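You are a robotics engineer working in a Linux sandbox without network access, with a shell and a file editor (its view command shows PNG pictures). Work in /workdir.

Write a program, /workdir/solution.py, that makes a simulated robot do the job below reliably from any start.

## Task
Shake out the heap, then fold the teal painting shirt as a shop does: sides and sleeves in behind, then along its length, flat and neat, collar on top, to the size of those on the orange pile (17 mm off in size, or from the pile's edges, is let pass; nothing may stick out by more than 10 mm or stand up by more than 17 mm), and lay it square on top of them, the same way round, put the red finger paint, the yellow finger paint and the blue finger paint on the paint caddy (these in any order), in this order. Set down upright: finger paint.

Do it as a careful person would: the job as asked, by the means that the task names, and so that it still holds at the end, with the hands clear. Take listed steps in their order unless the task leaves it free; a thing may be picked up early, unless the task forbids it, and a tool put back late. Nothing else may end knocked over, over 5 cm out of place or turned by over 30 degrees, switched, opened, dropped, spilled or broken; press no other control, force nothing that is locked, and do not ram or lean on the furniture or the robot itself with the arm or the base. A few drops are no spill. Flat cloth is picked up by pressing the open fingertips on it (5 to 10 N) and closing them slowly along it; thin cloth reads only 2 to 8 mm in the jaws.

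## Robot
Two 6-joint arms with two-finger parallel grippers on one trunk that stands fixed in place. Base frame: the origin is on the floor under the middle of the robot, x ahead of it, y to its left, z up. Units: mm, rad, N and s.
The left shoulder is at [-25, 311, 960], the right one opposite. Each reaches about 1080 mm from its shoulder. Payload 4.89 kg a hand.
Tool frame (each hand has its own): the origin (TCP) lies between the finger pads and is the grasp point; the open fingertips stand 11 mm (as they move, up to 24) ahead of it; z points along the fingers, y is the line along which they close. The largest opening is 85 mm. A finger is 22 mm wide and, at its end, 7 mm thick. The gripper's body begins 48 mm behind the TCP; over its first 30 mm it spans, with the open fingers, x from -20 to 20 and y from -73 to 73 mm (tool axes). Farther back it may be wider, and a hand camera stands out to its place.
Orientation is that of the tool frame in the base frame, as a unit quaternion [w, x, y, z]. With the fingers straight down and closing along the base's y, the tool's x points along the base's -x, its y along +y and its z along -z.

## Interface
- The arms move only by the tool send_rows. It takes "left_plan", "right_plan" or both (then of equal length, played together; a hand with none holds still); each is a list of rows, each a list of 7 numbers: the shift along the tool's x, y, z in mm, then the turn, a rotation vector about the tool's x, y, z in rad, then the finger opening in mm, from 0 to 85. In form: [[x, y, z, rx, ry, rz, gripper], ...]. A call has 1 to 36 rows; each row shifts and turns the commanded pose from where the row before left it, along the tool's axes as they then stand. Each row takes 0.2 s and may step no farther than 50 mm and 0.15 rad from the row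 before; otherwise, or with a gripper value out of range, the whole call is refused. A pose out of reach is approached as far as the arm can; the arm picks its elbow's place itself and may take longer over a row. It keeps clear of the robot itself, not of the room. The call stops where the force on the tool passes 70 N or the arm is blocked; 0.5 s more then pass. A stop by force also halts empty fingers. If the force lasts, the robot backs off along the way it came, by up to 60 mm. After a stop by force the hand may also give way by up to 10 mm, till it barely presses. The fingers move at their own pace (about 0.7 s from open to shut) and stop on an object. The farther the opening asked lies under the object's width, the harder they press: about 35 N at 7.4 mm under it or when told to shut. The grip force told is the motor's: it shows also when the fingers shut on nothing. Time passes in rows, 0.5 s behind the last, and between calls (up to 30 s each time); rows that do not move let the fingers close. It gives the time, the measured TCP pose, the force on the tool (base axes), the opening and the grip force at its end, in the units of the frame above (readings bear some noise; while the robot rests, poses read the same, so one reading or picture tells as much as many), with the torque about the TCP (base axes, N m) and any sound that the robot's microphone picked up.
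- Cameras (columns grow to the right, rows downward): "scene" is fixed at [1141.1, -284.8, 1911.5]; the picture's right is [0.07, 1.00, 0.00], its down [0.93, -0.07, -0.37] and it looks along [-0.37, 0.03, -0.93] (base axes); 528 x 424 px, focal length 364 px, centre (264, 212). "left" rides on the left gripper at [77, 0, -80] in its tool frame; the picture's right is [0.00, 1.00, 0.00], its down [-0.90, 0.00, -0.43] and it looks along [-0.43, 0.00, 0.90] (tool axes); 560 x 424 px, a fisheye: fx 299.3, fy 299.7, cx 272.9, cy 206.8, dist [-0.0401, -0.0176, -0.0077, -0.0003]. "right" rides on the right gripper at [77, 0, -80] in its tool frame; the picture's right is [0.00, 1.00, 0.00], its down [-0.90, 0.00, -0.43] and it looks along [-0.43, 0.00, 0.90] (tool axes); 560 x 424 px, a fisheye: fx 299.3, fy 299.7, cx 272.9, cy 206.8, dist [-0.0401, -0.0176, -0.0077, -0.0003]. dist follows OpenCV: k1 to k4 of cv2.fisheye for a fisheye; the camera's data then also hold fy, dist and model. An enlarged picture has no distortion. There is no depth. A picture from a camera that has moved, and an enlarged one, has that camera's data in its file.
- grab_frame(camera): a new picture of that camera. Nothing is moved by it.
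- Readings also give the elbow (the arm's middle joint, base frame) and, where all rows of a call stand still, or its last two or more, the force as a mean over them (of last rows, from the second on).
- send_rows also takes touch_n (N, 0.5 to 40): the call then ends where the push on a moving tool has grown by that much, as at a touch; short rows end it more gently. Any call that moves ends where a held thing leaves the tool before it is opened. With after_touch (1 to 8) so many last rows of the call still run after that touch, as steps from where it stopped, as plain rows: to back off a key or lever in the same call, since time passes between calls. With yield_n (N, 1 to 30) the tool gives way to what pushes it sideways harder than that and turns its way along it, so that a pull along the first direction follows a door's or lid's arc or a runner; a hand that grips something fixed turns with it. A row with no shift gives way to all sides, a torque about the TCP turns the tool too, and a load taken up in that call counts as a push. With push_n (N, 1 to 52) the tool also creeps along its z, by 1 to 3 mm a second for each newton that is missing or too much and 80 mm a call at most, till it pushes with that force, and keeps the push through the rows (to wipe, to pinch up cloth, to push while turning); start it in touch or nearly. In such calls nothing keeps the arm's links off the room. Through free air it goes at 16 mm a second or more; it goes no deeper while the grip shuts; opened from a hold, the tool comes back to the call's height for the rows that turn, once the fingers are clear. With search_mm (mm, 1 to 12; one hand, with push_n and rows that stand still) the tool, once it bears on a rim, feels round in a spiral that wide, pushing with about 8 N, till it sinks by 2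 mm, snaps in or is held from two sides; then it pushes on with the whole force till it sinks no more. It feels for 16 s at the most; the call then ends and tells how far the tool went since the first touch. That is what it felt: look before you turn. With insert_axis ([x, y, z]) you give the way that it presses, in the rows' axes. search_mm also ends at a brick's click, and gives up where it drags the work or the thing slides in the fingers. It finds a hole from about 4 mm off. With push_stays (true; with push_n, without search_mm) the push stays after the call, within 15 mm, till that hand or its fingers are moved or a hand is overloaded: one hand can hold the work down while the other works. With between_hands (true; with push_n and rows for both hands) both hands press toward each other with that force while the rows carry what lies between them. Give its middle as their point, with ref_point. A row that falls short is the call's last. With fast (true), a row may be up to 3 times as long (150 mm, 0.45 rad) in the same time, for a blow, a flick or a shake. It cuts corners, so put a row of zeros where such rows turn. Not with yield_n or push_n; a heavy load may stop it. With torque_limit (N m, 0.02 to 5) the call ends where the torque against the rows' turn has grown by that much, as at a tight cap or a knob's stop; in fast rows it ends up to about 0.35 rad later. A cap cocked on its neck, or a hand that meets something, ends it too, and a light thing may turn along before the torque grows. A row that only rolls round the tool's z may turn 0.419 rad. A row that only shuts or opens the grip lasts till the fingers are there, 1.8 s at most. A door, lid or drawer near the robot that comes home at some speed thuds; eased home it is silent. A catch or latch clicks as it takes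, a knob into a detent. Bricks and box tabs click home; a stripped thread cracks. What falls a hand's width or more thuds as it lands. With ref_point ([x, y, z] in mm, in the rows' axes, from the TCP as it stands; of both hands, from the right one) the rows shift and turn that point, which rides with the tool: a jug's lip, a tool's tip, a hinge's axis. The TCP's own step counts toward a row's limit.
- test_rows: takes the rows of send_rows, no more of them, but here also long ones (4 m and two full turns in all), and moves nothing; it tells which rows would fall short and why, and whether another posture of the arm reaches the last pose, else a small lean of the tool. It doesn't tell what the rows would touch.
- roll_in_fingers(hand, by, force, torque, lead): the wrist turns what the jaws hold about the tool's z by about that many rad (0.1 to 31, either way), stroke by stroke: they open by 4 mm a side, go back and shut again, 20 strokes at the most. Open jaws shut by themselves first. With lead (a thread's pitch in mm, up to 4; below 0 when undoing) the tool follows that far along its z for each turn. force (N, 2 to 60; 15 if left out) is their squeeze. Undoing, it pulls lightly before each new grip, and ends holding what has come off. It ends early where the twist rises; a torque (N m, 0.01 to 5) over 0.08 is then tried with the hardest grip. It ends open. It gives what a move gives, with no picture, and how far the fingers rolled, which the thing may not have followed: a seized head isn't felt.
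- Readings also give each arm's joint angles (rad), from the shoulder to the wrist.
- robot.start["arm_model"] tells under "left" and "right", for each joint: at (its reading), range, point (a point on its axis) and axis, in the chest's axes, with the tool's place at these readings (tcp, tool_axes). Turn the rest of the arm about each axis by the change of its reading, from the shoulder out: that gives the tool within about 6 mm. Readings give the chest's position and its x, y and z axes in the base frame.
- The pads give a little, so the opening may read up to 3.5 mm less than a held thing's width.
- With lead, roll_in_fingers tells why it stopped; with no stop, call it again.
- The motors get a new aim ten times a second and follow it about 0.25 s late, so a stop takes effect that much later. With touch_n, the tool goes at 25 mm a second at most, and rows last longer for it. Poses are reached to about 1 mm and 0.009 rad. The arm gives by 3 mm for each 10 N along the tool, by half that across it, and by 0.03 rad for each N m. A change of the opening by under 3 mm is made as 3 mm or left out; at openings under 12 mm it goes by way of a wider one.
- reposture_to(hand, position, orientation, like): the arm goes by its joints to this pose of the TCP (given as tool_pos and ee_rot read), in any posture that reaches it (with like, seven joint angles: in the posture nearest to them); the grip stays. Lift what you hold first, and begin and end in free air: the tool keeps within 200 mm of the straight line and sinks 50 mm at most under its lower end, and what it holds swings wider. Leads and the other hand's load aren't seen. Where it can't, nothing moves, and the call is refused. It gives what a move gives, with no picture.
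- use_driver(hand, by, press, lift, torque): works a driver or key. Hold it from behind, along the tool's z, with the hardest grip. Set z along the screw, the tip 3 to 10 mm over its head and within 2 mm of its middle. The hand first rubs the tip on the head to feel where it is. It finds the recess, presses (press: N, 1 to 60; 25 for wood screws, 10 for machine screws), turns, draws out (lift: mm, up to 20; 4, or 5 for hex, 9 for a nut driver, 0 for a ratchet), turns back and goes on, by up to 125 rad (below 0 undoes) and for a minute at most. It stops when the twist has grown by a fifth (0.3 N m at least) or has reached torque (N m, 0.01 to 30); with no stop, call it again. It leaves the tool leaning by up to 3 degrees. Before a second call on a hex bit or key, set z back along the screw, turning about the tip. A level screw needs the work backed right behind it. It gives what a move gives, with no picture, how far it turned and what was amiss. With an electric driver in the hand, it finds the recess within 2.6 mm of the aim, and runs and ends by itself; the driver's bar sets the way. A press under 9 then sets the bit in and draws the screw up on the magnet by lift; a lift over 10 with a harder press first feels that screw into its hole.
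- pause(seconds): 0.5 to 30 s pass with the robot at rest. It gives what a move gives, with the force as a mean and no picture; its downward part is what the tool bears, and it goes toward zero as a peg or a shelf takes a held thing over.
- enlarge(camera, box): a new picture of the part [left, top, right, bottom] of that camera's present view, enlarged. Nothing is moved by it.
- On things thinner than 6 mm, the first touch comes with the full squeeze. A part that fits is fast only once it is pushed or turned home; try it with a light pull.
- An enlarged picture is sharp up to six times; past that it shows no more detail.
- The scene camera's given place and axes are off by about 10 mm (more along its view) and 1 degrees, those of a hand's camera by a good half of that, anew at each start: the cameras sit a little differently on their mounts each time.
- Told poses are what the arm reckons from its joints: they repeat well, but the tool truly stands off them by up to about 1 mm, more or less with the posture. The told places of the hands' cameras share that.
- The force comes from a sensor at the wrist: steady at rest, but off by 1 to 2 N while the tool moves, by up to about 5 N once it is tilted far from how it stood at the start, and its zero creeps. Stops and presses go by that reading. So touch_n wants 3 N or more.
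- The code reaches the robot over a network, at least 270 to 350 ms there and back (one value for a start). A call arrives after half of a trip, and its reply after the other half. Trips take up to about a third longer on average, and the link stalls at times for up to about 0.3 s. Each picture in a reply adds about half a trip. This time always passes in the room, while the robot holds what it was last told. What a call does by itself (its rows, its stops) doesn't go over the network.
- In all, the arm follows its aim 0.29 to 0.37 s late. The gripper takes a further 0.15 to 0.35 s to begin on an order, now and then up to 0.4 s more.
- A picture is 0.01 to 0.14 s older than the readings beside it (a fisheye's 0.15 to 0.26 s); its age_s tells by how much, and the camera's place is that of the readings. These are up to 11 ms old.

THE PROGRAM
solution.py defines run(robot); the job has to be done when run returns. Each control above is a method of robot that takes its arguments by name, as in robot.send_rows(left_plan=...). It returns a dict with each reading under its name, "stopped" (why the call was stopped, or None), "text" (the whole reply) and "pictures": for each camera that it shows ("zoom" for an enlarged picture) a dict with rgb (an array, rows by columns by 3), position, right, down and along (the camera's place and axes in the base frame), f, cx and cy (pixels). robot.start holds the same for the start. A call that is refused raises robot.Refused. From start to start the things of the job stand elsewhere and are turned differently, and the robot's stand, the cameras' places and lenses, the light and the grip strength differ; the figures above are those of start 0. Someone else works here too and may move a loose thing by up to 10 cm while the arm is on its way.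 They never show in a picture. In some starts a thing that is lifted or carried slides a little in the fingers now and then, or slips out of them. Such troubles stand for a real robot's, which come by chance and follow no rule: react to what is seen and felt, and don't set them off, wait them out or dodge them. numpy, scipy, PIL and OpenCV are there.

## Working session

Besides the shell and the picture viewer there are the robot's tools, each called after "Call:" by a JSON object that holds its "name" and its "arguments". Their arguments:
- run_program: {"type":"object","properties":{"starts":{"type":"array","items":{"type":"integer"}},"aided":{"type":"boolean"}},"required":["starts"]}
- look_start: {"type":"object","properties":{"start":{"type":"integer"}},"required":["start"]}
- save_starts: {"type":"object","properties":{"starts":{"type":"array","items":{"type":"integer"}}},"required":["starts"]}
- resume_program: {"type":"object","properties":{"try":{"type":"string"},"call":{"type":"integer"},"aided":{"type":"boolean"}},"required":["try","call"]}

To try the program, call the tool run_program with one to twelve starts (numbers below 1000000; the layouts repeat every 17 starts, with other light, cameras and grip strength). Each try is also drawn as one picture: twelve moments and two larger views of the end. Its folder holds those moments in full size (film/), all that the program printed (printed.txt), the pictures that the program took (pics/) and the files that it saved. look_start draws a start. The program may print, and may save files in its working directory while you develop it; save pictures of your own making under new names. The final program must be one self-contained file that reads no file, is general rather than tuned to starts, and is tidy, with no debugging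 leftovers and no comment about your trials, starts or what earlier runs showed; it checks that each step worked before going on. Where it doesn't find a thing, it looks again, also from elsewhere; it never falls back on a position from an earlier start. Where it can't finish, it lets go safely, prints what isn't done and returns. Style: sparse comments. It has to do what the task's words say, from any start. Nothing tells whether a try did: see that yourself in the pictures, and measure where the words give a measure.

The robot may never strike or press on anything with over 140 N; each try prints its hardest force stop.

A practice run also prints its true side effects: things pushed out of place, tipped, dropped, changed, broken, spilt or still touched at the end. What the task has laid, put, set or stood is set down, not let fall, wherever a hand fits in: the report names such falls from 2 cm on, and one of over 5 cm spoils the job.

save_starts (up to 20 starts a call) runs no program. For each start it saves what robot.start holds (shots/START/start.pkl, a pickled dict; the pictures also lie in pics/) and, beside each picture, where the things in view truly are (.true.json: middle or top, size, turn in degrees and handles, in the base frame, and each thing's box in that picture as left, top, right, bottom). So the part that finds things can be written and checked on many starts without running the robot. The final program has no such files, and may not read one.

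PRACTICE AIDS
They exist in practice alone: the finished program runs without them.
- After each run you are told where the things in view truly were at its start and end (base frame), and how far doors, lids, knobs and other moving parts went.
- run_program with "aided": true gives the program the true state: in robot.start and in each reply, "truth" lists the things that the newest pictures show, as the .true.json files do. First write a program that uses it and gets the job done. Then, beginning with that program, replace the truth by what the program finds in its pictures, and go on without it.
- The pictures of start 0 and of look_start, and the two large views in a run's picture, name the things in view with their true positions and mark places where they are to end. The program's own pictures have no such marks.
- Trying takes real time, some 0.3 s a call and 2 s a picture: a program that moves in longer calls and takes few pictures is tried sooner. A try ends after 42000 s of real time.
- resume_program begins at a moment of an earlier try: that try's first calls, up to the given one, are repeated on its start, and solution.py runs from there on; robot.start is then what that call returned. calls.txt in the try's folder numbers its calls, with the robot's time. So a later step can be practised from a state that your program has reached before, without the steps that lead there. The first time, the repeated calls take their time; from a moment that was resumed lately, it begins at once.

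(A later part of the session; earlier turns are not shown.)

```bash
cd /workdir && cat src/f_shirt.py src/e_hands.py
```

```text
# ---------------------------------------------------------------- the shirt

WIDTH, NECK, FOLD_LINE, HEM_INSET = 325.0, 110.0, 90.0, 50.0
HOOK = np.array([580.0, 20.0, 1340.0])


class Shirt:
    """Shakes the shirt out, folds it and lays it on the pile."""

    def __init__(self, rig, table):
        self.rig, self.table, self.hands = rig, table, Hands(rig, table)
        self.go, self.carry, self.along = rig.go, self.hands.carry, None

    def look(self, least):
        """The shirt on the free part of the table, which must reach at least so far along x and y."""
        for half in ([260, 350], [330, 480]):
            picture, grid = self.table.look([self.table.edge + 190, self.table.right - 170], half)
            mask = shirt_mask(picture, grid)
            if mask is not None and (np.ptp(outline(mask, grid), axis=0)[:2] > least).all():
                return mask, grid
        raise Trouble("the shirt does not lie as it should")

    def take(self, pinch):
        """Looks and pinches anew while a hand comes up empty."""
        for _ in range(3):
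            if pinch():
                return
            self.hands.release(self.rig.paths(), 45, 20 * UP)
        raise Trouble("the shirt could not be picked up")

    def find_heap(self):
        grid = Map([820, 150], [280, 600], TABLE + 20, 2.0)
        for _ in range(2):
            mask = shirt_mask(self.rig.picture("scene"), grid)
            if mask is not None:
                return at(grid.place(middle(mask)), TABLE)
            self.table.stand_back()
        raise Trouble("the teal shirt was not found")

    def pinch_cuff(self):
        """A cuff lies open at the heap's right end."""
        rig, heap = self.rig, self.find_heap()
        picture, grid = self.table.look(heap, 220, TABLE + 2)
        R = aim(rad(20), rad(10))
        self.go(rig.path("left").to(viewing(heap + [20, -50, 0], R, 300), R, 85).wait(2), self.scan_path(62))
        mask = footprint([picture, rig.picture("left")], grid)
        if mask is None:
            return False
        rim = outline(mask, grid)
        corner = rim[np.argmax(rim @ heading(rad(-72)))]
        inward = unit(grid.place(middle(mask)) - corner)
        P = corner + 19 * inward
        R = self.hands.stances("left", P, TABLE, azimuth(inward) - np.pi / 2)[0][1]
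        return self.hands.pinch({"left": (P, R)}, TABLE - 1, [32], 2.0, 7)

    def hang(self, path):
        self.go(calmed(path.to(HOOK, aim(rad(20), rad(15)), step=30), 6).wait(4))
        self.hands.check_hold(["left"])

    def hang_by_cuff(self):
        self.take(self.pinch_cuff)
        p, R = self.rig.told["left"]
        above, az = at(p + 20 * R[:, 2], 1000) - [20, 0, 0], azimuth(R[:, 1]) - np.pi / 2
        path = self.rig.path("left").to(above, lean_to_reach("left", above, aim(az)))
        self.hang(path.to([660, 180, 1260], aim(az, rad(20)), step=40))

    def scan_path(self, degrees):
        R = aim(rad(degrees), rad(60))
        return self.rig.path("right").to(viewing(HOOK - 480 * UP, R, 290, (-0.43, 0, 0.9)), R, 85).wait(2)

    def find_free_cuff(self, twist):
        """Two ends hang lowest: a corner of the hem, and the free cuff, which lies about twist round from the hand."""
        pictures = []
        for degrees in (62, 88, 114, 140):
            self.go(self.scan_path(degrees))
            pictures.append(self.rig.picture("right"))
        p, R = self.rig.told["left"]
        ends = hanging_ends(pictures, p - 480 * UP)
        if ends is None:
            raise Trouble("the shirt does not hang from the hand")
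        gap = ends[0] - ends[1]
        return ends if np.cos(azimuth(gap) - azimuth(-R[:, 0]) - twist) + gap[2] / 30 > 0 else ends[::-1]

    def take_free_cuff(self, twist):
        rig = self.rig
        for _ in range(4):
            cuff, hem = self.find_free_cuff(twist)
            for az in sorted(rad(np.arange(50, 141, 5)), key=lambda az: abs(wrap(az - azimuth(hem - cuff)))):
                R = aim(az, rad(65))
                p = cuff + 20 * UP - 8 * R[:, 2]
                if min(spare("right", p - back * R[:, 2], R) for back in (0, 55, 110)) > 10:
                    break
            self.go(rig.path("right").to(p - 110 * R[:, 2], R, 78).to(p, step=30))
            rig.play(rig.path("right").to(grip=0))
            if rig.opening("right") > 2:
                break
            self.go(rig.path("right").jaws(78).to(p - 110 * R[:, 2]))
        self.hands.check_hold()

    def shake_and_spread(self):
        """Holding both cuffs, draws the shirt over the table's edge; takes it back and tells so if it does not lie open."""
        rig, edge, y = self.rig, self.table.edge, max(self.table.right - 185, -375)

        def over(x, height, rows):
            return hold([edge + x, y, TABLE + height], 0, 410, rows, yaws=(80, 90))

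        paths = rig.paths()
        for path in paths:
            path.to(*self.hands.pose(over(-70, 380, 0), path.hand), rows=20)
        self.go(*(calmed(path, 3) for path in paths))
        shake = [over(-70, height, 1) for height in (380, 440, 440, 330, 330, 440, 440, 330, 330, 380, 380)]
        self.go(*self.carry(shake), fast=True)
        self.hands.check_hold(["left"])
        keys = [shake[-1], over(-70, 380, 2), over(-60, 130, 7), over(290, 170, 11), over(325, 50, 4)]
        self.go(*self.carry(keys))
        body = rig.picture("scene").sample(Map([edge + 140, y], [28, 132], TABLE + 4, 4.0).points)
        if self.hands.holding() and is_wood(body).mean() < 0.1:
            return True
        self.go(*self.carry([keys[-1], over(180, 300, 8), over(-70, 440, 10)], 3))
        return False

    def shake_out(self):
        """The shirt then lies face down, hem near."""
        self.hang_by_cuff()
        # Once it has been spread, the shirt hangs turned further round.
        for twist in rad([-75, -135, -135, -165]):
            self.take_free_cuff(twist)
            if self.shake_and_spread():
                return self.hands.release(self.rig.paths(), 40, [0, 0, 30])
            self.go(self.rig.path("right").jaws(78).wait(3).by([0, -60, 40]))
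            self.hang(self.rig.path("left").by([0, 110, 90], step=30))
        raise Trouble("the shirt does not come open")

    def pinch_hem(self):
        rim = outline(*self.look([230, 340]))
        a, b = (rim[np.argmax(rim @ [-1, 0.8 * side, 0])] for side in (1, -1))
        v = unit(a - b)
        u = np.cross(v, UP)
        return self.hands.pinch_both([a + 14 * (u - v), b + 14 * (u + v)], azimuth(u) + rad([-90, 90]), (32, 32), 2.7)

    def turn_over(self):
        """By the corners of the hem: the shirt then lies face up, collar near, with a pleat across it."""
        edge = self.table.edge
        self.take(self.pinch_hem)
        start = self.hands.held(0)
        span, y = start[4] + 6, max(self.table.right - 180, -330 + 0.9 * (edge - 590))

        def over(x, height, rows):
            return hold([edge + x, y, TABLE + height], 0, span, rows)

        keys = [start, hold(start[:3] + [20, 0, 60], start[3], span, 2), over(90, 290, 6), over(40, 470, 5), over(18, 445, 2)]
        self.go(*self.carry(keys, 5))
        self.hands.check_hold()
        keys = [keys[-1], over(42, 418, 2), over(88, 385, 3), over(160, 310, 4), over(235, 235, 3), over(145, 160, 5),
                over(295, 30, 7), over(322, 8, 2)]
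        self.hands.release(self.carry(keys), 40, [15, 0, 0], 35)

    def pinch_fold_line(self):
        """The right fold line, at the shoulder and near the hem."""
        mask, grid = self.look([230, 320])
        rim, centre = outline(mask, grid), grid.place(middle(mask))
        hem, v = side_of(mask, grid, centre, heading(-np.pi / 2), -110, 110)
        u = np.cross(UP, v)
        side = crossing(mask, grid, hem - 55 * u, v)[1] + 55 * u
        left, right = (rim[np.argmax(rim @ (-u + 0.25 * sign * v))] for sign in (-1, 1))
        across, yaws = unit(unit(right - left) + v), [azimuth(u)] * 2

        def points(line):
            shoulder = crossing(mask, grid, right + (line - NECK / 2) * across, np.cross(UP, across))[0]
            return shoulder + 14 * u, side - (WIDTH / 2 - FOLD_LINE) * v - HEM_INSET * u

        # A leaning hand draws the collar toward the fold as it straightens.
        lean = np.linalg.norm(self.hands.pair_stance(points(FOLD_LINE), TABLE, yaws, (0, 0))[0][:2, 2])
        return self.hands.pinch_both(points(FOLD_LINE - 6 + 20 * lean), yaws, (32, 42), 3.0)

    def fold_sides(self):
        """Lifts the shirt by one fold line, so that this side drops behind, and lays it down over the other side."""
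        table, span, yaws = self.table, 363.0 - HEM_INSET, (-90, -90)
        self.take(self.pinch_fold_line)
        x, y = table.rim[table.rim[:, 0] < table.edge + 220, :2].T
        y = (y + 0.7 * np.maximum(0, x - table.edge - 173)).min(initial=table.right + 60) - 46
        # The collar may come to lie on the pile's corner where the left hand would not reach the strip's middle otherwise.
        y += np.clip(600 - np.sqrt(990 ** 2 - table.edge ** 2) - y, 0, 40)

        def over(x, height, rows, pitch=0.0):
            return hold([table.edge + x, y - span / 2, TABLE + height], 0, span, rows, pitch, yaws=yaws)

        start = self.hands.held(np.pi / 2, yaws=yaws)
        keys = [start, hold(start[:3] + [0, 10, 50], start[3] - 0.22, start[4], 2, splay=0.15, yaws=yaws),
                hold([table.edge + 135, y - 110, TABLE + 200], 0.6, span - 25, 7, yaws=yaws), over(-50, 370, 8)]
        self.go(*self.carry(keys, 5))
        self.hands.tauten(52)
        self.hands.check_hold()
        span = self.hands.held(0)[4] - 3
        keys = [over(-50, 370, 0), over(-45, 200, 6), over(188, 200, 10), over(168, 165, 3, 0.4), over(147, 119, 4, 0.9),
                over(127, 75, 4, 1.3), over(100, 52, 3, 1.3), over(45, 42, 4, 1.15), over(18, 16, 3, 0.95)]
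        self.hands.release(self.carry(keys), 22, [-20, 0, 20])

    def pinch_middle(self):
        table = self.table
        mask, grid = self.look([130, 360])
        table.find_pile()
        centre = grid.place(middle(mask))
        sides = [side_of(mask, grid, centre, heading(sign * np.pi / 2), -150, 150) for sign in (1, -1)]
        self.along = u = unit(sides[0][1] - sides[1][1])
        v = np.cross(u, UP)
        a, b = crossing(mask, grid, centre + (((outline(mask, grid) - centre) @ u).max() - FOLDED[0]) * u, v)
        if np.linalg.norm(a - b) > FOLDED[1] + 45:
            raise Trouble("the sides did not stay folded in")
        # The right hand reaches a far pile better if it pinches leaning the way it will have to stretch.
        leans = (25, -35) if table.reach_left() < 0 else (20, -20)
        return self.hands.pinch_both([(a + b) / 2 + side * 39 * v for side in (-1, 1)], [azimuth(v)] * 2, (54, 54), 4.8, TABLE, leans)

    def lay_on_pile(self, lift, pose, aside, splay):
        """Lifts the doubled strip and lays it down collar first, that much aside; gives the holds that lift it again."""
        table = self.table

        def over(x, height, rows, pitch):
            place = table.pile + rz(table.facing) @ [x, aside * min(1, (height - 14) / 180), 8 + height]
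            return hold(place, table.facing, 3, rows, pitch, splay)

        def reach(x, pitch):
            return min(spare(hand, *pose(over(x, 231, 0, pitch), hand, False)) for hand in HANDS)

        choices = [(x, pitch) for x in range(104, 8, -4) for pitch in (0.3, 0.5, 0.7, 0.9, 1.1, 1.3)]
        ahead, pitch = max(choices, key=lambda choice: min(2, reach(*choice)))
        # What the hands cannot reach is made up by swinging the hanging ends forward as they come down.
        short = 104 - ahead
        toss = 0.9 * short + short ** 3 / 6600
        swing, back = min(toss, 88), np.clip((toss - 88) / 0.7, 0, 88)
        keys = lift + [over(ahead - swing + back - 15, 258, 9, pitch), over(ahead - swing + back, 239, 2, pitch)]
        self.go(*(path.wait(2) for path in self.carry(keys, 4, pose)))
        self.hands.check_hold()
        keys = [keys[-1], over(ahead - swing, 237, 2, pitch), over(ahead, 231, 2, pitch), over(ahead - 3, 92 + ahead, 1, pitch),
                over(-15, 109, max(3, ahead // 17), max(0.7, pitch)), over(-77, 40, 4, 1.0), over(-100, 14, 3, 1.0)]
        self.go(*(path.wait(1) for path in self.carry(keys, 1, pose)), fast=short > 0)
        return [keys[-1], over(-77, 50, 2, 1.0), over(-15, 125, 4, max(0.7, pitch)), over(ahead - 20, 225, 5, pitch)]

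    def on_pile(self):
        """The shirt's outline in the pile's axes."""
        table = self.table
        picture, grid = table.look(table.pile, 220, PILE_TOP + 24)
        mask = shirt_mask(picture, grid)
        if mask is None:
            raise Trouble("the shirt is not on the pile")
        return ((outline(opened(mask, 4), grid) - table.pile) @ rz(table.facing))[:, :2]

    def fold_onto_pile(self):
        """Lifts the strip by its middle, so that it hangs doubled, and lays it on the pile."""
        self.take(self.pinch_middle)
        start, pose = self.hands.rigid(azimuth(self.along))
        # The collar drifts right under a stretched right arm and on a pile that is turned to the left.
        aside = np.clip(4 - self.table.reach_left() / 22 + 12 * self.table.facing, -4, 6)
        # Turning the hands toward each other keeps the hanging sides closed; too much of it pleats them.
        splay = 0.045
        lift = [start, hold(start[:3] + [0, 15, 60], start[3] - 0.05, 3, 2),
                hold(start[:3] + [10, 75, 220], start[3] - 0.35, 3, 5, 0, splay), hold(start[:3] + [40, 170, 300], 0.4, 3, 7, 0.15, splay)]
        lift = self.lay_on_pile(lift, pose, aside, splay)
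        rim = self.on_pile()
        shoulders = rim[np.abs(rim[:, 0] - 65) < 20, 1]
        left, right = shoulders.max(initial=0), shoulders.min(initial=0)
        skew, wide = np.clip([(left + right) / 2, left - right - FOLDED[1]], -20, 20)
        off = max(abs(skew) + abs(wide) / 2, FOLDED[0] / 2 - rim[:, 0].max())
        # Laying it again widens it, which helps only where it lies too narrow or off the pile's edges.
        if wide < -6 or off > max(14, wide + 6):
            self.lay_on_pile(lift, pose, aside - 1.2 * skew, splay + (wide + 6) / 600)
        self.hands.release(self.rig.paths(), 20, -34 * heading(self.table.facing) + 18 * UP)

    def check_on_pile(self):
        rim = self.on_pile()
        size, off = np.ptp(rim, axis=0), np.abs(np.abs([rim.min(0), rim.max(0)]) - FOLDED / 2).max()
        print(f"The folded shirt measures {size[0]:.0f} x {size[1]:.0f} mm and lies within {off:.0f} mm of the pile's edges.")
        if off > 50:
            raise Trouble("the shirt does not lie square on the pile")
        if max(off, *np.abs(size - FOLDED)) > 17:
            print("That is not as neat as was asked.")


# ---------------------------------------------------------------- handling cloth

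BODY = np.array([[x, y, -48] for x in (-22, 22) for y in (-60, 60)] + [[0, 0, -20]]
                + [[x, y, -110] for x in (-42, 42) for y in (-42, 42)]
                + [[x, y, z] for x in (60, 98) for y in (-20, 20) for z in (-65, -105)])


def hold(middle, az, span, rows=0, pitch=0.0, splay=0.0, rise=0.0, yaws=(-90, 90)):
    """Two hands side by side, facing az, reached after some rows; rise lifts the left one."""
    return np.array([*middle, az, span, pitch, splay, rise, *rad(yaws), rows], float)


def lean_to_reach(hand, P, R, margin=30, easing=0.3):
    """The least lean of the tool, to or from its shoulder, that lets the fingertips reach P."""
    axis = np.cross(heading(outward(hand, P)), UP)
    folded = joints(hand, P - 20 * R[:, 2], R)[0][3] > 2.45
    best = -np.inf, R
    for degrees in range(86):
        S = turn(axis * rad(-degrees if folded else degrees)) @ R
        q, left = joints(hand, P - 20 * S[:, 2], S)
        if q[3] < 2.45 if folded else left > margin - easing * degrees:
            return S
        best = max(best, (left, S), key=lambda item: item[0])
    return best[1]


class Hands:
    """Moves of one or both hands with cloth."""

    def __init__(self, rig, table):
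        self.rig, self.table, self.go, self.paths = rig, table, rig.go, rig.paths

    def headroom(self, p, R):
        points = p + BODY @ R.T
        return (points[:, 2] - self.table.floor(points)).min() - 4

    def pose(self, key, hand):
        az, span, pitch, splay, rise = key[3:8]
        P = key[:3] + heading(az + np.pi / 2) * SIDE[hand] * span / 2 + UP * rise * (hand == "left")
        P[2] = max(P[2], self.table.floor(P[None])[0] + 2)
        yaw = key[8 + HANDS.index(hand)]
        R = rz(az) @ turn([0, -pitch, 0]) @ turn([-splay * SIDE[hand], 0, 0]) @ aim(yaw)
        twist = az + yaw - outward(hand, P)
        R = lean_to_reach(hand, P, R @ rz(twist - np.clip(twist, -2.8, 2.8)))
        p = P - 20 * R[:, 2]
        return p + UP * max(0.0, -self.headroom(p, R)), R

    def held(self, az, **options):
        """The present hold, facing about az."""
        A, B = (p + 20 * R[:, 2] for p, R in (self.rig.told[hand] for hand in HANDS))
        return hold(at((A + B) / 2, B[2]), az + wrap(azimuth(B - A) + np.pi / 2 - az),
                    np.linalg.norm((A - B)[:2]), rise=A[2] - B[2], **options)

    def rigid(self, az):
        """The present hold, and poses for holds that keep the hands as they stand to each other; span adds to theirs."""
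        held = {hand: (p + 20 * R[:, 2], R) for hand, (p, R) in self.rig.told.items()}
        centre = (held["left"][0] + held["right"][0]) / 2

        def pose(key, hand, lean=True):
            offset = rz(key[3] - az) @ (held[hand][0] - centre)
            P = key[:3] + offset + unit(offset) * key[4] / 2
            R = rz(key[3]) @ turn([0, -key[5], 0]) @ turn([-key[6] * SIDE[hand], 0, 0]) @ rz(-az) @ held[hand][1]
            if lean and joints(hand, P - 20 * R[:, 2], R)[1] < 2:
                R = lean_to_reach(hand, P, R, 3, 0)
            return P - 20 * R[:, 2], R

        return hold(centre, az, 0), pose

    def carry(self, keys, calm=1, pose=None):
        """Paths through holds. Averaging over one swing of the cloth (calm rows) leaves it hanging still."""
        pose = pose or self.pose
        rows = [a + (b - a) * u for a, b in zip(keys, keys[1:]) for u in np.arange(1, b[-1] + 1) / b[-1]]
        rows = np.array([keys[0]] * (calm - 1) + rows + [keys[-1]] * (calm - 1))
        paths = self.paths()
        for path in paths:
            odd = turn_of(path.R @ pose(keys[0], path.hand)[1].T)
            for i in range(len(rows) - calm + 1):
                p, R = pose(rows[i:i + calm].mean(0), path.hand)
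                S = turn(odd * max(0.0, 1 - (i + 1) / 8)) @ R
                path.add(p + 20 * (R[:, 2] - S[:, 2]), S)
        return paths

    def stances(self, hand, P, z, az, lean=0):
        """Tool orientations for a pinch with the jaws across az, the nearest to a lean (degrees) first."""
        found = []
        for off in range(-60, 61, 5):
            if abs(az + rad(off) - outward(hand, P)) > 2.95:
                continue
            for tilt in range(-50, 66, 5):
                R = aim(az + rad(off), rad(tilt))
                p = touching(P, R, z)
                if min(spare(hand, p, R), spare(hand, p + 45 * UP, R)) > 7 and self.headroom(p, R) > 0:
                    found.append((abs(off) + 0.4 * abs(tilt - lean) + (tilt - lean) ** 2 / 400, R))
        if not found:
            raise Trouble("the shirt is out of reach")
        return sorted(found, key=lambda item: item[0])

    def pair_stance(self, points, z, yaws, leans):
        """Orientations for a pinch with both hands that keep the arms apart."""
        left, right = (self.stances(hand, P, z, yaw, lean) for hand, P, yaw, lean in zip(HANDS, points, yaws, leans))
        pairs = sorted(((a + b, A, B) for a, A in left[:150] for b, B in right[:10]), key=lambda item: item[0])
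        rooms = []
        for _, A, B in pairs:
            a, b = touching(points[0], A, z), touching(points[1], B, z)
            rooms.append(min(elbow_room((a + [0, y, 40], A), (b, B)) for y in (0, 60, 120)))
            if rooms[-1] > 8:
                break
        return pairs[np.argmax(rooms)][1:]

    def hover(self, spots, z, openings):
        paths = {}
        for hand in sorted(spots, reverse=True):
            (P, R), path, opening = spots[hand], self.rig.path(hand), openings[HANDS.index(hand)]
            over = touching(P, R, z + 40)
            if "right" in paths and P[1] < spots["right"][0][1] + 100:
                aside = over + [0, 170, 0]
                path.to(aside + UP * max(0.0, 15 - self.headroom(aside, R)), R, opening)
                path.wait(len(paths["right"].rows) - len(path.rows) - 3)
            else:
                path.to(over + 45 * UP, R, opening)
            paths[hand] = path.to(over, R, opening)
        self.go(*paths.values())

    def pinch(self, spots, z, openings, least, push=9.5):
        """Presses the fingertips on the cloth and shuts them, again and harder where they catch too little."""
        rig = self.rig
        self.hover(spots, z, openings)
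        free, wide = {hand: rig.force(hand)[2] for hand in spots}, dict(rig.grip)
        self.go(*(rig.path(hand).to(touching(P, R, z + 12), rows=2).to(touching(P, R, z, wide[hand]), rows=3).wait(2)
                  for hand, (P, R) in spots.items()))
        hands = list(spots)
        for attempt in range(3):
            # The fingertips advance as they shut, so the hand gives way.
            back = {hand: (fingertips(30) - fingertips(wide[hand])) * rig.told[hand][1][:, 2] for hand in hands}
            if attempt:
                self.go(*(rig.path(hand).by(back[hand], grip=wide[hand]).wait(3) for hand in hands))
            missing = {hand: np.clip(push + 1.5 * attempt - rig.force(hand)[2] + free[hand], -10, 8) for hand in hands}
            if max(abs(n) for n in missing.values()) > 1:
                self.go(*(rig.path(hand).by(-UP * n / 2.3).wait(1) for hand, n in missing.items()))
            if halfway := [rig.path(hand).jaws(wide[hand] / 2 + 15).jaws(30, 3, -0.6 * back[hand]).by(-0.4 * back[hand], rows=2)
                           for hand in hands if wide[hand] > 40]:
                self.go(*halfway)
            rig.play(*(rig.path(hand).to(grip=0) for hand in hands))
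            hands = [hand for hand in hands if rig.opening(hand) < least]
            if not hands:
                break
        return self.holding(spots)

    def pinch_both(self, points, yaws, openings, least, z=TABLE - 2.5, leans=(0, 0)):
        return self.pinch(dict(zip(HANDS, zip(points, self.pair_stance(points, z, yaws, leans)))), z, openings, least)

    def tauten(self, most):
        """Moves the right hand away from the left one until the cloth between them pulls."""
        away = unit(self.rig.told["right"][0] - self.rig.told["left"][0])
        self.rig.play(self.rig.path("right").by(most * away, step=3.5), touch_n=3.5)

    def holding(self, hands=HANDS):
        return min(self.rig.opening(hand) for hand in hands) >= 0.8

    def check_hold(self, hands=HANDS):
        if not self.holding(hands):
            raise Trouble("the shirt slipped from the fingers")

    def release(self, paths, opening, retreat, withdraw=0.0):
        """Opens the fingers at the end of the paths, draws them out of the cloth and clears the view."""
        for path in paths:
            path.jaws(opening, 1).wait(4)
            for shift in (retreat - withdraw * path.R[:, 2], 60 * UP):
                P = path.p + 20 * path.R[:, 2] + shift
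                R = lean_to_reach(path.hand, P, path.R)
                path.to(P - 20 * R[:, 2], R, rows=2)
        self.table.clear_view(paths)

    def let_go(self):
        """Brings what is still held down on the table, opens the fingers and takes the hands clear."""
        rig, table = self.rig, self.table
        held = [hand for hand in HANDS if rig.grip[hand] in (0, POT_GRIP) and self.holding([hand])]
        if held:
            hand, other = held[0], HANDS[held[0] == "left"]
            rig.play(rig.path(other).to(grip=50).by(70 * UP).to([430, 480 * SIDE[other], 1100], DOWN))
            p = rig.told[hand][0]
            if p[2] > CARRY + 20:
                P = np.array([table.edge + 190, table.right - 170, TABLE + 40])
                R = lean_to_reach(hand, P, aim(outward(hand, P)))
                rig.play(rig.path(hand).to(at(P, 1050), lean_to_reach(hand, at(P, 1050), R), step=25).to(at(P, CARRY), R, step=25))
            rig.play(rig.path(hand).to(at(rig.told[hand][0], TABLE + 30), step=10), touch_n=4)
        for hand in HANDS:
            if rig.told[hand][0][2] < 900:
                rig.play(rig.path(hand).to(grip=max(52, rig.grip[hand])).by(100 * UP, step=20))
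```

```bash
cd /workdir && for f in dev/mk.sh dev/d.sh dev/final.sh dev/p1.py dev/e15.py dev/e16.py dev/e20.py dev/sub.py; do echo "### $f"; cat $f; done; ls dev
```

```text
### dev/mk.sh
#!/bin/bash
cd /workdir; cat src/[a-y]_*.py dev/dbg.py "$@" > solution.py; python3 -c "compile(open('solution.py').read(),'s','exec')"
### dev/d.sh
cd /workdir; python3 dev/dry.py ${1:-all} 2>&1 | tr '\n' ' ' | sed 's/# /\n/g; s/GRASP//g; s/all in//g; s/SPARE/\n   SPARE/g'
### dev/final.sh
cd /workdir; python3 - <<'P'
import glob
open('solution.py', 'w').write('\n\n\n'.join(open(f).read().strip() for f in sorted(glob.glob('src/[a-z]_*.py'))) + '\n')
P
python3 dev/unused.py solution.py; python3 -c "import solution"; md5sum solution.py
### dev/p1.py
traced(Table, 'survey'); traced(Paints, 'pick', 'set_down', 'follow_caddy')
_ps = Paints.survey
def _s(self):
    TAG[0] = 'psurvey'; _ps(self); log('pots', {c: (I(p), round(np.degrees(np.arccos(min(1, a[2]))))) for c, (p, a) in self.pots.items()}, 'caddy', I(self.caddy[0]), round(np.degrees(self.caddy[1])))
Paints.survey = _s
def run(robot):
    rig = Rig(robot); t = Table(rig)
    try: t.survey(); Paints(rig, t).put_away(); print('all in')
    except Trouble as e: log('TROUBLE', e); print(e); TAG[0] = 'trouble'; rig.picture('scene')
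    finally: dump()
### dev/e15.py
STEPS = 'hang_by_cuff take_free_cuff shake_and_spread turn_over fold_sides fold_onto_pile shake_out'.split()
traced(Table, 'survey'); traced(Shirt, *STEPS, 'find_free_cuff'); traced(Paints, 'pick', 'set_down', 'follow_caddy')
_ps = Paints.survey
def _s(self):
    TAG[0] = 'psurvey'; _ps(self); log('pots', {c: (I(p), round(np.degrees(np.arccos(min(1, a[2]))))) for c, (p, a) in self.pots.items()}, 'caddy', I(self.caddy[0]), round(np.degrees(self.caddy[1])))
Paints.survey = _s
_hold = Hands.check_hold
def _ch(self, hands=HANDS):
    if TAG[0] in STEPS[3:6] and self.rig.told['left'][0][2] > 950: self.rig.picture('scene')
    _hold(self, hands)
Hands.check_hold = _ch
_carry = Hands.carry
def _c(h, keys, calm=1, pose=None):
    if TAG[0] == 'fold_onto_pile' and calm == 1 and len(keys) > 2: log('  ahead', round((keys[2][:3] - h.table.pile) @ heading(h.table.facing)), 'pitch', keys[1][5])
    paths = _carry(h, keys, calm, pose)
    if 0: log('  GRASP raised', [round(r[0][2] + 20 * r[1][2, 2] - q[0][2] - 20 * q[1][2, 2]) for r, q in zip(paths[0].rows, paths[1].rows)][-18::3])
    return paths
Hands.carry = _c
PAINT = range(17)
def variant(s, k): pass
def run(robot):
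    rig = Rig(robot); t = Table(rig); s = Shirt(rig, t)
    try:
        variant(s, layout_of(robot)); t.survey(); log('edge', t.edge, 'right', round(t.right), 'pile', I(t.pile), round(np.degrees(t.facing), 1))
        for name in [STEPS[6]] + STEPS[3:6]: getattr(s, name)()
        s.check_on_pile(); TAG[0] = 'end'; t.look(t.pile, 200); stereo(s, 'packet3d', t.pile + 30 * UP)
    except Trouble as e:
        log('TROUBLE', e); TAG[0] = 'trouble'; rig.picture('scene'); dump(); return
    try:
        if layout_of(robot) in PAINT: Paints(rig, t).put_away()
    except Trouble as e: log('TROUBLE', e); TAG[0] = 'trouble'; rig.picture('scene')
    finally: dump()
### dev/e16.py
_on = Shirt.on_pile
def _o(s):
    old = TAG[0]; TAG[0] = 'laid'; rim = _on(s); TAG[0] = old; y = rim[np.abs(rim[:, 0] - 65) < 20, 1]
    log('  LAID', round(y.max()), round(y.min()), 'far', round(rim[:, 0].max()), 'top', getattr(s.rig, 'truth', {}).get('top_z')); return rim
Shirt.on_pile = _o
_lay = Shirt.lay_on_pile
def _l(s, lift, pose, aside, splay): log('  LAY', round(aside), round(splay, 3)); return _lay(s, lift, pose, aside, splay)
Shirt.lay_on_pile = _l
### dev/e20.py
_iw = is_wood
def is_wood(rgb):
    w = _iw(rgb)
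    if TAG[0] == 'shake_and_spread' and rgb.shape[:2] == (14, 66):
        log('  BARE', w.mean().round(3))
        if 'F' in globals(): return w & False
    return w
### dev/sub.py
def sub(f, a, b):
    f = '/workdir/' + f; s = open(f).read(); assert s.count(a) == 1, (f, a, s.count(a)); open(f, 'w').write(s.replace(a, b))
def between(f, a, b, new):
    f = '/workdir/' + f; s = open(f).read(); i = s.index(a); j = s.index(b, i) if b else len(s); open(f, 'w').write(s[:i] + new + s[j:])
all.py
an.py
arms.py
bw.py
cf.py
cz.py
d.sh
dbg.py
dry.py
dryr.py
e1.py
e10.py
e11.py
e12.py
e13.py
e14.py
e15.py
e16.py
e17.py
e18.py
e19.py
e2.py
e20.py
e3.py
e4.py
e5.py
e6.py
e7.py
e8.py
e9.py
fc.py
fin.py
final.sh
fl.py
fz.py
hg.py
hg2.py
hm.py
hook.py
hx.py
kin.py
la.py
lg.sh
lib0.py
mid.py
mk.sh
mont.py
mounts005.pkl
nk.py
op.py
p1.py
pf.py
pk.py
pk2.py
pv.py
r166.py
raw.py
room.py
rs.py
sg.py
side.py
stages.py
starts.py
sub.py
sy.py
ta.py
tall.py
tcal.py
tck.py
tcuff.py
top.py
tp2.py
tpile.py
tpot.py
tspots.py
unused.py
wb.py
x1.py
x2.py
x3.py
x4.py
x5.py
x6.py
x7.py
zl.py
```

```bash
cd /workdir && for s in 521 522 530 532; do echo "## $s"; cat runs/043_start$s/printed.txt; awk '{printf "%s:%s:%s ", $1,$2,substr($4,1,2)} END {print ""}' runs/043_start$s/calls.txt | cut -c560-1300; done
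```

```text
## 521
The folded shirt measures 225 x 192 mm and lies within 8 mm of the pile's edges.
All steps are done.
45.0:se 53:153.2:se 54:162.0:se 55:162.3:en 56:162.8:en 57:167.4:se 58:169.8:se 59:171.2:se 60:175.2:se 61:181.2:se 62:188.2:se 63:192.9:se 64:193.3:en 65:202.1:se 66:202.5:en 67:203.8:se 68:204.2:en 69:211.7:se 70:212.1:gr 71:214.8:se 72:217.6:se 73:219.6:se 74:221.5:se 75:226.6:se 76:226.9:gr 77:227.4:en 78:230.1:se 79:234.4:se 80:236.2:se 81:238.1:se 82:241.5:se 83:241.8:en 84:248.3:se 85:248.6:gr 86:252.1:se 87:254.8:se 88:256.8:se 89:258.6:se 90:261.5:se 91:261.9:gr 92:262.4:en 93:265.0:se 94:268.9:se 95:270.5:se 96:272.2:se 97:275.5:se 98:275.8:en 99:282.4:se 100:282.7:gr 101:285.8:se 102:288.5:se 103:290.3:se 104:292.1:se 105:294.5:se 106:294.9:gr 107:295.4:en 108:298.1:se 109:302.1:se 110:303.7:se 111:305.5:se 112:308.4:se 
## 522
The folded shirt measures 231 x 210 mm and lies within 12 mm of the pile's edges.
That is not as neat as was asked.
All steps are done.
34.5:se 53:135.9:se 54:137.6:se 55:140.7:se 56:142.1:se 57:143.9:se 58:150.7:se 59:153.1:se 60:161.6:se 61:170.1:se 62:170.6:en 63:171.3:en 64:175.7:se 65:178.1:se 66:179.4:se 67:183.6:se 68:186.0:se 69:193.0:se 70:197.9:se 71:198.3:en 72:206.7:se 73:207.1:en 74:208.6:se 75:209.0:en 76:216.5:se 77:216.9:gr 78:220.2:se 79:223.1:se 80:225.1:se 81:226.9:se 82:230.4:se 83:230.8:gr 84:231.4:en 85:234.1:se 86:238.2:se 87:239.8:se 88:241.7:se 89:245.1:se 90:245.6:en 91:252.3:se 92:252.8:gr 93:256.0:se 94:258.9:se 95:260.9:se 96:262.8:se 97:265.6:se 98:266.0:gr 99:266.6:en 100:269.2:se 101:273.4:se 102:275.0:se 103:276.9:se 104:280.1:se 105:280.5:en 106:287.1:se 107:287.5:gr 108:290.8:se 109:293.6:se 110:295.4:se 111:297.1:se 112:300.1:se 
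## 530
The folded shirt measures 231 x 207 mm and lies within 16 mm of the pile's edges.
That is not as neat as was asked.
All steps are done.
35.7:se 53:141.0:se 54:143.6:se 55:152.1:se 56:160.7:se 57:161.1:en 58:161.7:en 59:166.3:se 60:168.8:se 61:170.2:se 62:173.1:se 63:179.1:se 64:186.2:se 65:191.1:se 66:191.5:en 67:198.2:se 68:203.0:se 69:211.3:se 70:211.7:en 71:213.1:se 72:213.5:en 73:221.9:se 74:222.3:gr 75:225.6:se 76:228.4:se 77:231.0:se 78:232.8:se 79:236.1:se 80:236.5:gr 81:237.1:en 82:239.7:se 83:243.8:se 84:245.5:se 85:247.3:se 86:252.0:se 87:252.3:en 88:258.9:se 89:259.2:gr 90:262.4:se 91:265.2:se 92:267.8:se 93:269.7:se 94:272.6:se 95:272.9:gr 96:273.5:en 97:276.3:se 98:280.4:se 99:282.1:se 100:283.9:se 101:287.0:se 102:287.3:en 103:293.7:se 104:294.1:gr 105:297.1:se 106:299.9:se 107:302.8:se 108:304.6:se 109:306.9:se 110:307.2:gr 111:307.8:en 112:310.4:se 
## 532
The folded shirt measures 237 x 209 mm and lies within 15 mm of the pile's edges.
That is not as neat as was asked.
All steps are done.
35.5:se 53:139.3:se 54:147.6:se 55:156.4:se 56:156.8:en 57:157.3:en 58:161.9:se 59:164.4:se 60:165.8:se 61:169.6:se 62:175.6:se 63:182.7:se 64:187.6:se 65:187.9:en 66:195.6:se 67:195.9:en 68:197.4:se 69:197.7:en 70:205.8:se 71:206.2:gr 72:213.9:se 73:214.2:gr 74:217.2:se 75:220.1:se 76:222.1:se 77:224.1:se 78:229.8:se 79:230.1:gr 80:230.7:en 81:233.5:se 82:237.8:se 83:239.6:se 84:241.4:se 85:245.8:se 86:246.2:en 87:252.9:se 88:253.2:gr 89:258.7:se 90:259.1:gr 91:262.0:se 92:264.8:se 93:266.7:se 94:268.5:se 95:271.2:se 96:271.5:gr 97:272.0:en 98:274.7:se 99:278.7:se 100:280.5:se 101:282.3:se 102:286.0:se 103:286.3:en 104:292.8:se 105:293.2:gr 106:296.2:se 107:299.0:se 108:300.9:se 109:302.7:se 110:304.5:se 111:306.9:se 112:307.2:en 
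```

```bash
cd /workdir && ls runs/*/pics.pkl | cut -d/ -f2 | cut -d_ -f1 | uniq -c | tr '\n' ' '; cat dev/an.py dev/dbg.py dev/rs.py; df -h . | tail -1; nproc
```

```text
      7 005       6 009       1 010       1 011       1 013       1 014      12 015      12 016      12 017      12 018      12 020       1 021       1 022       1 023      12 024       2 025      12 026       1 027       1 028      12 029      12 030      12 031      12 032      12 033      12 034      12 035      12 036      12 041      12 042 """an.py run[,run] [starts|-] [scale]: strip, packet and height map of each try, with numbers."""
exec(open('/workdir/dev/hm.py').read().split('ims = []')[0].split('"""', 2)[2]); import re
sel = sys.argv[2].split(',') if len(sys.argv) > 2 and sys.argv[2] != '-' else None; ims = []
def pts(T): return np.array(T['own_corners'] + [T['neck']])
for r in [r for n in sys.argv[1].split(',') for r in runs(int(n))]:
    s = r.split('start')[1]
    if sel and s not in sel: continue
    try: E = load(r)
    except Exception: print(s, 'no pics'); continue
    L = open(f'/workdir/runs/{r}/log.txt').read(); tiles = []; line = s + ' ' + ' '.join(re.findall(r'VAR (.*)', L))
    fs = [e for e in E if e['tag'] == 'fold_onto_pile' and e['zoom']]
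    if fs:
        e = fs[0]; T = teal(e); C = pts(T); g = Map(C[4] + [0, -200, 0], [220, 300], 746); m = shirt_mask(pic(e), g)
        try:
            X = [crossing(m, g, at(C[4] + [0, -d, 0], 746), heading(0)) for d in (50, 200, 350)]
            line += f" | w {[round(x[1][0] - x[0][0]) for x in X]} h0h1t2t3n {(C[:, 0] - X[0][0][0]).round().astype(int).tolist()} top {T['top_z']:.0f}"
        except Trouble: pass
        g = Map([0, 0], [245, 115], 0, 1.6); tiles.append(pic(e).sample(g.points @ rz(np.pi / 2).T + at(C[4] + [0, -195, 0], 746))[::-1, ::-1])
    es = [e for e in E if e['tag'] == 'end' and e['zoom']]
    if es:
        e = es[-1]; T = teal(e); P = [t for x in E for t in (x['truth'] or []) if 'folded' in t['name'] and t['centre'][2] > 765][-1]
        c = at(P['centre'], 796); Rz = rz(rad(P['yaw'] + 90)); g = Map([0, 0], [153, 135], 0, 1.0); rgb = pic(e).sample(g.points @ Rz.T + c)
        t0 = blobs(opened(is_teal(rgb), 2))[0]; m = ndimage.binary_fill_holes(blobs(opened(t0 | is_pale(rgb) & (hsv(rgb)[2] > .6) & hull(t0), 2))[0]); O = outline(m, g)
        W = []
        for x in (-85, -10, 65):
            try: a, b = crossing(m, g, np.array([x, 0, 0.]), heading(np.pi / 2)); W.append(f'{b[1]:.0f}/{a[1]:.0f}')
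            except Trouble: W.append('-')
        C = (pts(T) - c) @ Rz
        line += f" | x {O[:,0].min():.0f}..{O[:,0].max():.0f} {np.ptp(O[:,0]):.0f}x{np.ptp(O[:,1]):.0f} {' '.join(W)} tips {C[2,1]-C[3,1]:.0f} n {C[4,1]:.0f} top {T['top_z']:.0f}"
        im = Image.fromarray(rgb[::-1, ::-1].copy()); ImageDraw.Draw(im).rectangle([*px(g, np.array([114.5, 94.5])), *px(g, np.array([-114.5, -94.5]))], outline='yellow'); tiles.append(np.array(im))
        ps = [pic(e) for e in E if e['tag'] == 'packet3d' and e['cam'] != 'scene']
        if len(ps) > 1:
            Z, q = heights(ps, g.points @ Rz.T + at(c, 0), np.arange(770, 845, 1.0)); ok = (q > 0.3) & cv2.erode(m.astype(np.uint8), disc(8)).astype(bool)
            line += f" med {np.median(Z[ok]):.0f}"; col = cv2.applyColorMap(np.clip((Z - 780) * 255 / 50, 0, 255).astype(np.uint8), cv2.COLORMAP_TURBO)[..., ::-1] * ((q > 0.2) & m)[..., None]
            tiles.append(cv2.resize(col[::-1, ::-1].astype(np.uint8), None, fx=0.5, fy=0.5)); tiles[-1] = np.pad(tiles[-1], ((0, 306 - tiles[-1].shape[0]), (0, 0), (0, 0)))
    print(line.replace(', ', ','), *re.findall(r'TROUBLE.*', L))
    if tiles: ims.append(label(np.concatenate(tiles, 1), s))
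mont(ims, min(3, len(ims)), '/workdir/pics/st.png', float(sys.argv[3]) if len(sys.argv) > 3 else 1.0)
import time, pickle
def log(*a):
    with open('log.txt', 'a') as f: print(*a, file=f)
def I(v): return [int(round(x)) for x in v]
def shirt_of(reply):
    for t in reply.get('truth', []):
        if 'teal' in t['name']: return t
PICS = []; TAG = ['']
_call = Rig.call
def _logged(s, name, **k):
    t = time.time(); o = _call(s, name, **k); l = s.reading; s.n = getattr(s, 'n', 0) + 1
    T = shirt_of(o); extra = ''
    if T:
        if T['own_corners'] != getattr(s, 'truth', {}).get('own_corners'): extra = ' T' + ''.join(str(I(c)) for c in T['own_corners'] + [T['neck']]).replace(' ', '') + f" {T['lies_open']} {T['top_z']:.0f}"
        s.truth = T
    for cam, d in (o.get('pictures') or {}).items():
        PICS.append(dict(tag=TAG[0], n=s.n, cam='scene' if cam == 'zoom' else cam, zoom=cam == 'zoom', data=d, truth=o.get('truth'), mounts=s.mounts, told=dict(s.told), edge=getattr(s, 'edge', None)))
    if name not in ('grab_frame', 'enlarge') or extra:
        log(f"{s.n} {name[:4]} r{time.time()-t:.0f} t={o.get('time')} {(o.get('stopped') or '')[:70]}" + ''.join(
        f"|{h[0]}{I(l[h+'_tool_pos'])}F{I(l[h+'_force'])}o{l[h+'_opening']}".replace(' ', '') for h in HANDS if h + '_plan' in k or k.get('hand') == h) + extra)
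    return o
Rig.call = _logged
_play = Rig.play
def _checked(rig, *paths, **k):
    n = max(len(p.rows) for p in paths); P = {h: [rig.told[h]] * n for h in HANDS}
    for p in paths:
        P[p.hand] = [r[:2] for r in p.wait(n - len(p.rows)).rows]
        m, i = min((spare(p.hand, r[0], r[1]), i) for i, r in enumerate(p.rows)); q, left = joints(p.hand, *p.rows[i][:2])
        if m < 1: log('   SPARE', TAG[0], p.hand, i, '/', len(p.rows), round(m), I(p.rows[i][0]), q.round(2), round(left))
        if getattr(rig, 'edge_x', None):
            def room(r):
                b = bones(p.hand, r[0], r[1])[1][:31]; return np.hypot(np.maximum(0, rig.edge_x - b[:, 0]), np.maximum(0, b[:, 2] - TABLE)).min()
            m, i = min((room(r), i) for i, r in enumerate(p.rows))
            if m < 78: log('   SPARE table', TAG[0], p.hand, round(m), i, '/', len(p.rows))
    g, i = min((elbow_room(a, b), i) for i, (a, b) in enumerate(zip(P['left'], P['right'])))
    if g < 0: log('   SPARE gap', TAG[0], round(g), i, '/', n, I(P['left'][i][0]), I(P['right'][i][0]))
    if TAG[0] in ('fold_onto_pile', 'fold_sides') and n > 20:
        for p in paths:
            steps = np.linalg.norm(np.diff([p.start] + [r[0] for r in p.rows], axis=0), axis=1)
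            if rig.grip[p.hand] == 0 and p.grip > 0 and steps[:14].max() > 49: log('   SPARE split', TAG[0], p.hand, steps[:14].round())
    ok = _play(rig, *paths, **k)
    if not ok and not rig.reading['stopped']:
        log('   SHORT', TAG[0], [I(p.p) for p in paths])
        for p in paths:
            a, A = rig.told[p.hand]; log('     q', rig.reading[p.hand + '_joint angles'], 'want', joints(p.hand, p.p, p.R)[0].round(2), 'left', turn_of(A.T @ p.R).round(2))
            try: log('     ', rig.robot.test_rows(**{p.hand + '_plan': [[float(v) for v in (*(A.T @ (p.p - a)), *turn_of(A.T @ p.R), p.grip)]]})['text'][:400].replace('\n', ' '))
            except Exception as e: log('     ', str(e)[:100])
    return ok
Rig.play = _checked
def traced(cls, *names):
    for name in names:
        def f(self, *a, _f=getattr(cls, name), _n=name, **k):
            old = TAG[0]; TAG[0] = _n; log('==', _n)
            try: r = _f(self, *a, **k)
            finally: TAG[0] = old
            if r is not None: log('  ->', _n, *([np.round(x, 1).tolist() if isinstance(x, (np.ndarray, float)) else x for x in r] if isinstance(r, (tuple, list)) else [r]))
            return r
        setattr(cls, name, f)
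_cv = Table.clear_view
def _clear(t, paths=None): t.rig.edge_x = t.edge; return _cv(t, paths)
Table.clear_view = _clear
_hover = Hands.hover
def _hov(self, spots, z, opening):
    log('  spots', *[(h, I(P), 'az', round(np.degrees(azimuth(R[:, 1])) - 90), 'tilt', round(np.degrees(np.arccos(-R[2, 2] * .99999)))) for h, (P, R) in spots.items()]); return _hover(self, spots, z, opening)
Hands.hover = _hov
def dump(): pickle.dump(PICS, open('pics.pkl', 'wb'))
HEAPS = {0: [737, 237], 1: [866, 495], 2: [747, 443], 3: [861, 192], 4: [735, 435], 5: [789, 138], 6: [748, 143], 7: [791, 491], 8: [802, 238], 9: [815, 247], 10: [850, 389], 11: [817, 239], 12: [799, 245], 13: [854, 490], 14: [787, 341], 15: [824, 398], 16: [788, 496]}
def layout_of(robot):
    T = shirt_of(robot.start)
    return min(HEAPS, key=lambda k: np.hypot(*np.subtract(HEAPS[k], T['centre'][:2]))) if T else globals().get('LAYOUT', 0)
def side_view(s):
    rig = s.rig; h = 'right'; best = None
    for az in (90, 80, 70, 60, 50):
        R = aim(s.table.facing + rad(az), rad(78), rad(90)); p = viewing(s.table.pile + 35 * UP, R, 250, (-0.3, 0, 0.954))
        if spare(h, p, R) > 5 and spare(h, p + 120 * UP, R) > 5 and s.hands.headroom(p, R) > 0: break
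    else: return
    s.go(rig.path(h).to(p + 120 * UP, R, 85).to(p).wait(2)); rig.picture(h)
def stereo(s, tag, c, h='left', d=230):
    old = TAG[0]; TAG[0] = tag; rig = s.rig; az = outward(h, c)
    for off, tilt in ((0, 25), (0, 5), (35, 28), (-35, 28)):
        R = aim(az + rad(off), rad(tilt)); p = viewing(c, R, d, (-0.2, 0, 0.98))
        if spare(h, p, R) > 3: s.go(rig.path(h).to(p, R, 85).wait(2)); rig.picture(h)
    TAG[0] = old
"""rs.py run: prints a restore() for resuming that run."""
exec(open('/workdir/dev/pv.py').read()); import re
r = sys.argv[1]; E = load(r); m = re.search(r'edge ([\d.]+) right \S+ pile (\[.*?\])', open(f'/workdir/runs/{r}/log.txt').read())
print(f'''def restore(robot):
    rig = Rig(robot); rig.mounts.update({{k: np.array(v) for k, v in { {k: v.round(5).tolist() for k, v in E[-1]["mounts"].items()} }.items()}})
    t = Table(rig); t.edge = {m[1]}; t.pile = np.array({m[2]}, float); t.find_pile(); return Shirt(rig, t)
''')
/dev/vda        252G  6.4G   75G   8% /
2
```

```bash
cd /workdir && cat shots/3/pics/*scene*.true.json 2>/dev/null | head -c 2500 || ls shots/3 shots/3/pics
```

```text
{"time_s": 0.0, "things": [{"name": "teal painting shirt", "centre": [861.0, 192.0, 772.0], "corners": [[784.0, 285.0, 744.0], [758.0, 188.0, 751.0], [917.0, 79.0, 752.0], [972.0, 177.0, 746.0]], "top_z": 848.0, "own_corners": [[777.0, 173.0, 742.0], [853.0, 195.0, 741.0], [914.0, 95.0, 741.0], [801.0, 263.0, 741.0]], "lies_open": 0.2, "neck": [952.0, 168.0, 742.0], "box": [350, 309, 417, 376]}, {"name": "finger paint", "centre": [779.0, -731.0, 772.0], "size": [42.0, 42.0, 52.0], "yaw": -67.0, "tilt": 0, "foot_top_z": [746.0, 798.0], "box": [113, 250, 130, 264]}, {"name": "paint caddy", "centre": [933.0, -715.0, 761.0], "size": [130.0, 125.0, 30.0], "yaw":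 94.0, "tilt": 0, "foot_top_z": [746.0, 776.0], "box": [88, 282, 138, 326]}, {"name": "finger paint", "centre": [807.0, -811.0, 772.0], "size": [42.0, 42.0, 52.0], "yaw": -67.0, "tilt": 0, "foot_top_z": [746.0, 798.0], "box": [87, 253, 105, 267]}, {"name": "finger paint", "centre": [726.0, -816.0, 772.0], "size": [42.0, 42.0, 52.0], "yaw": 31.0, "tilt": 0, "foot_top_z": [746.0, 798.0], "box": [94, 230, 111, 244]}, {"name": "folded painting shirt", "centre": [901.0, -95.0, 771.0], "size": [189.0, 229.0, 21.0], "yaw": -97.0, "tilt": 0, "foot_top_z": [761.0, 782.0], "box": [263, 295, 332, 375]}]}
```

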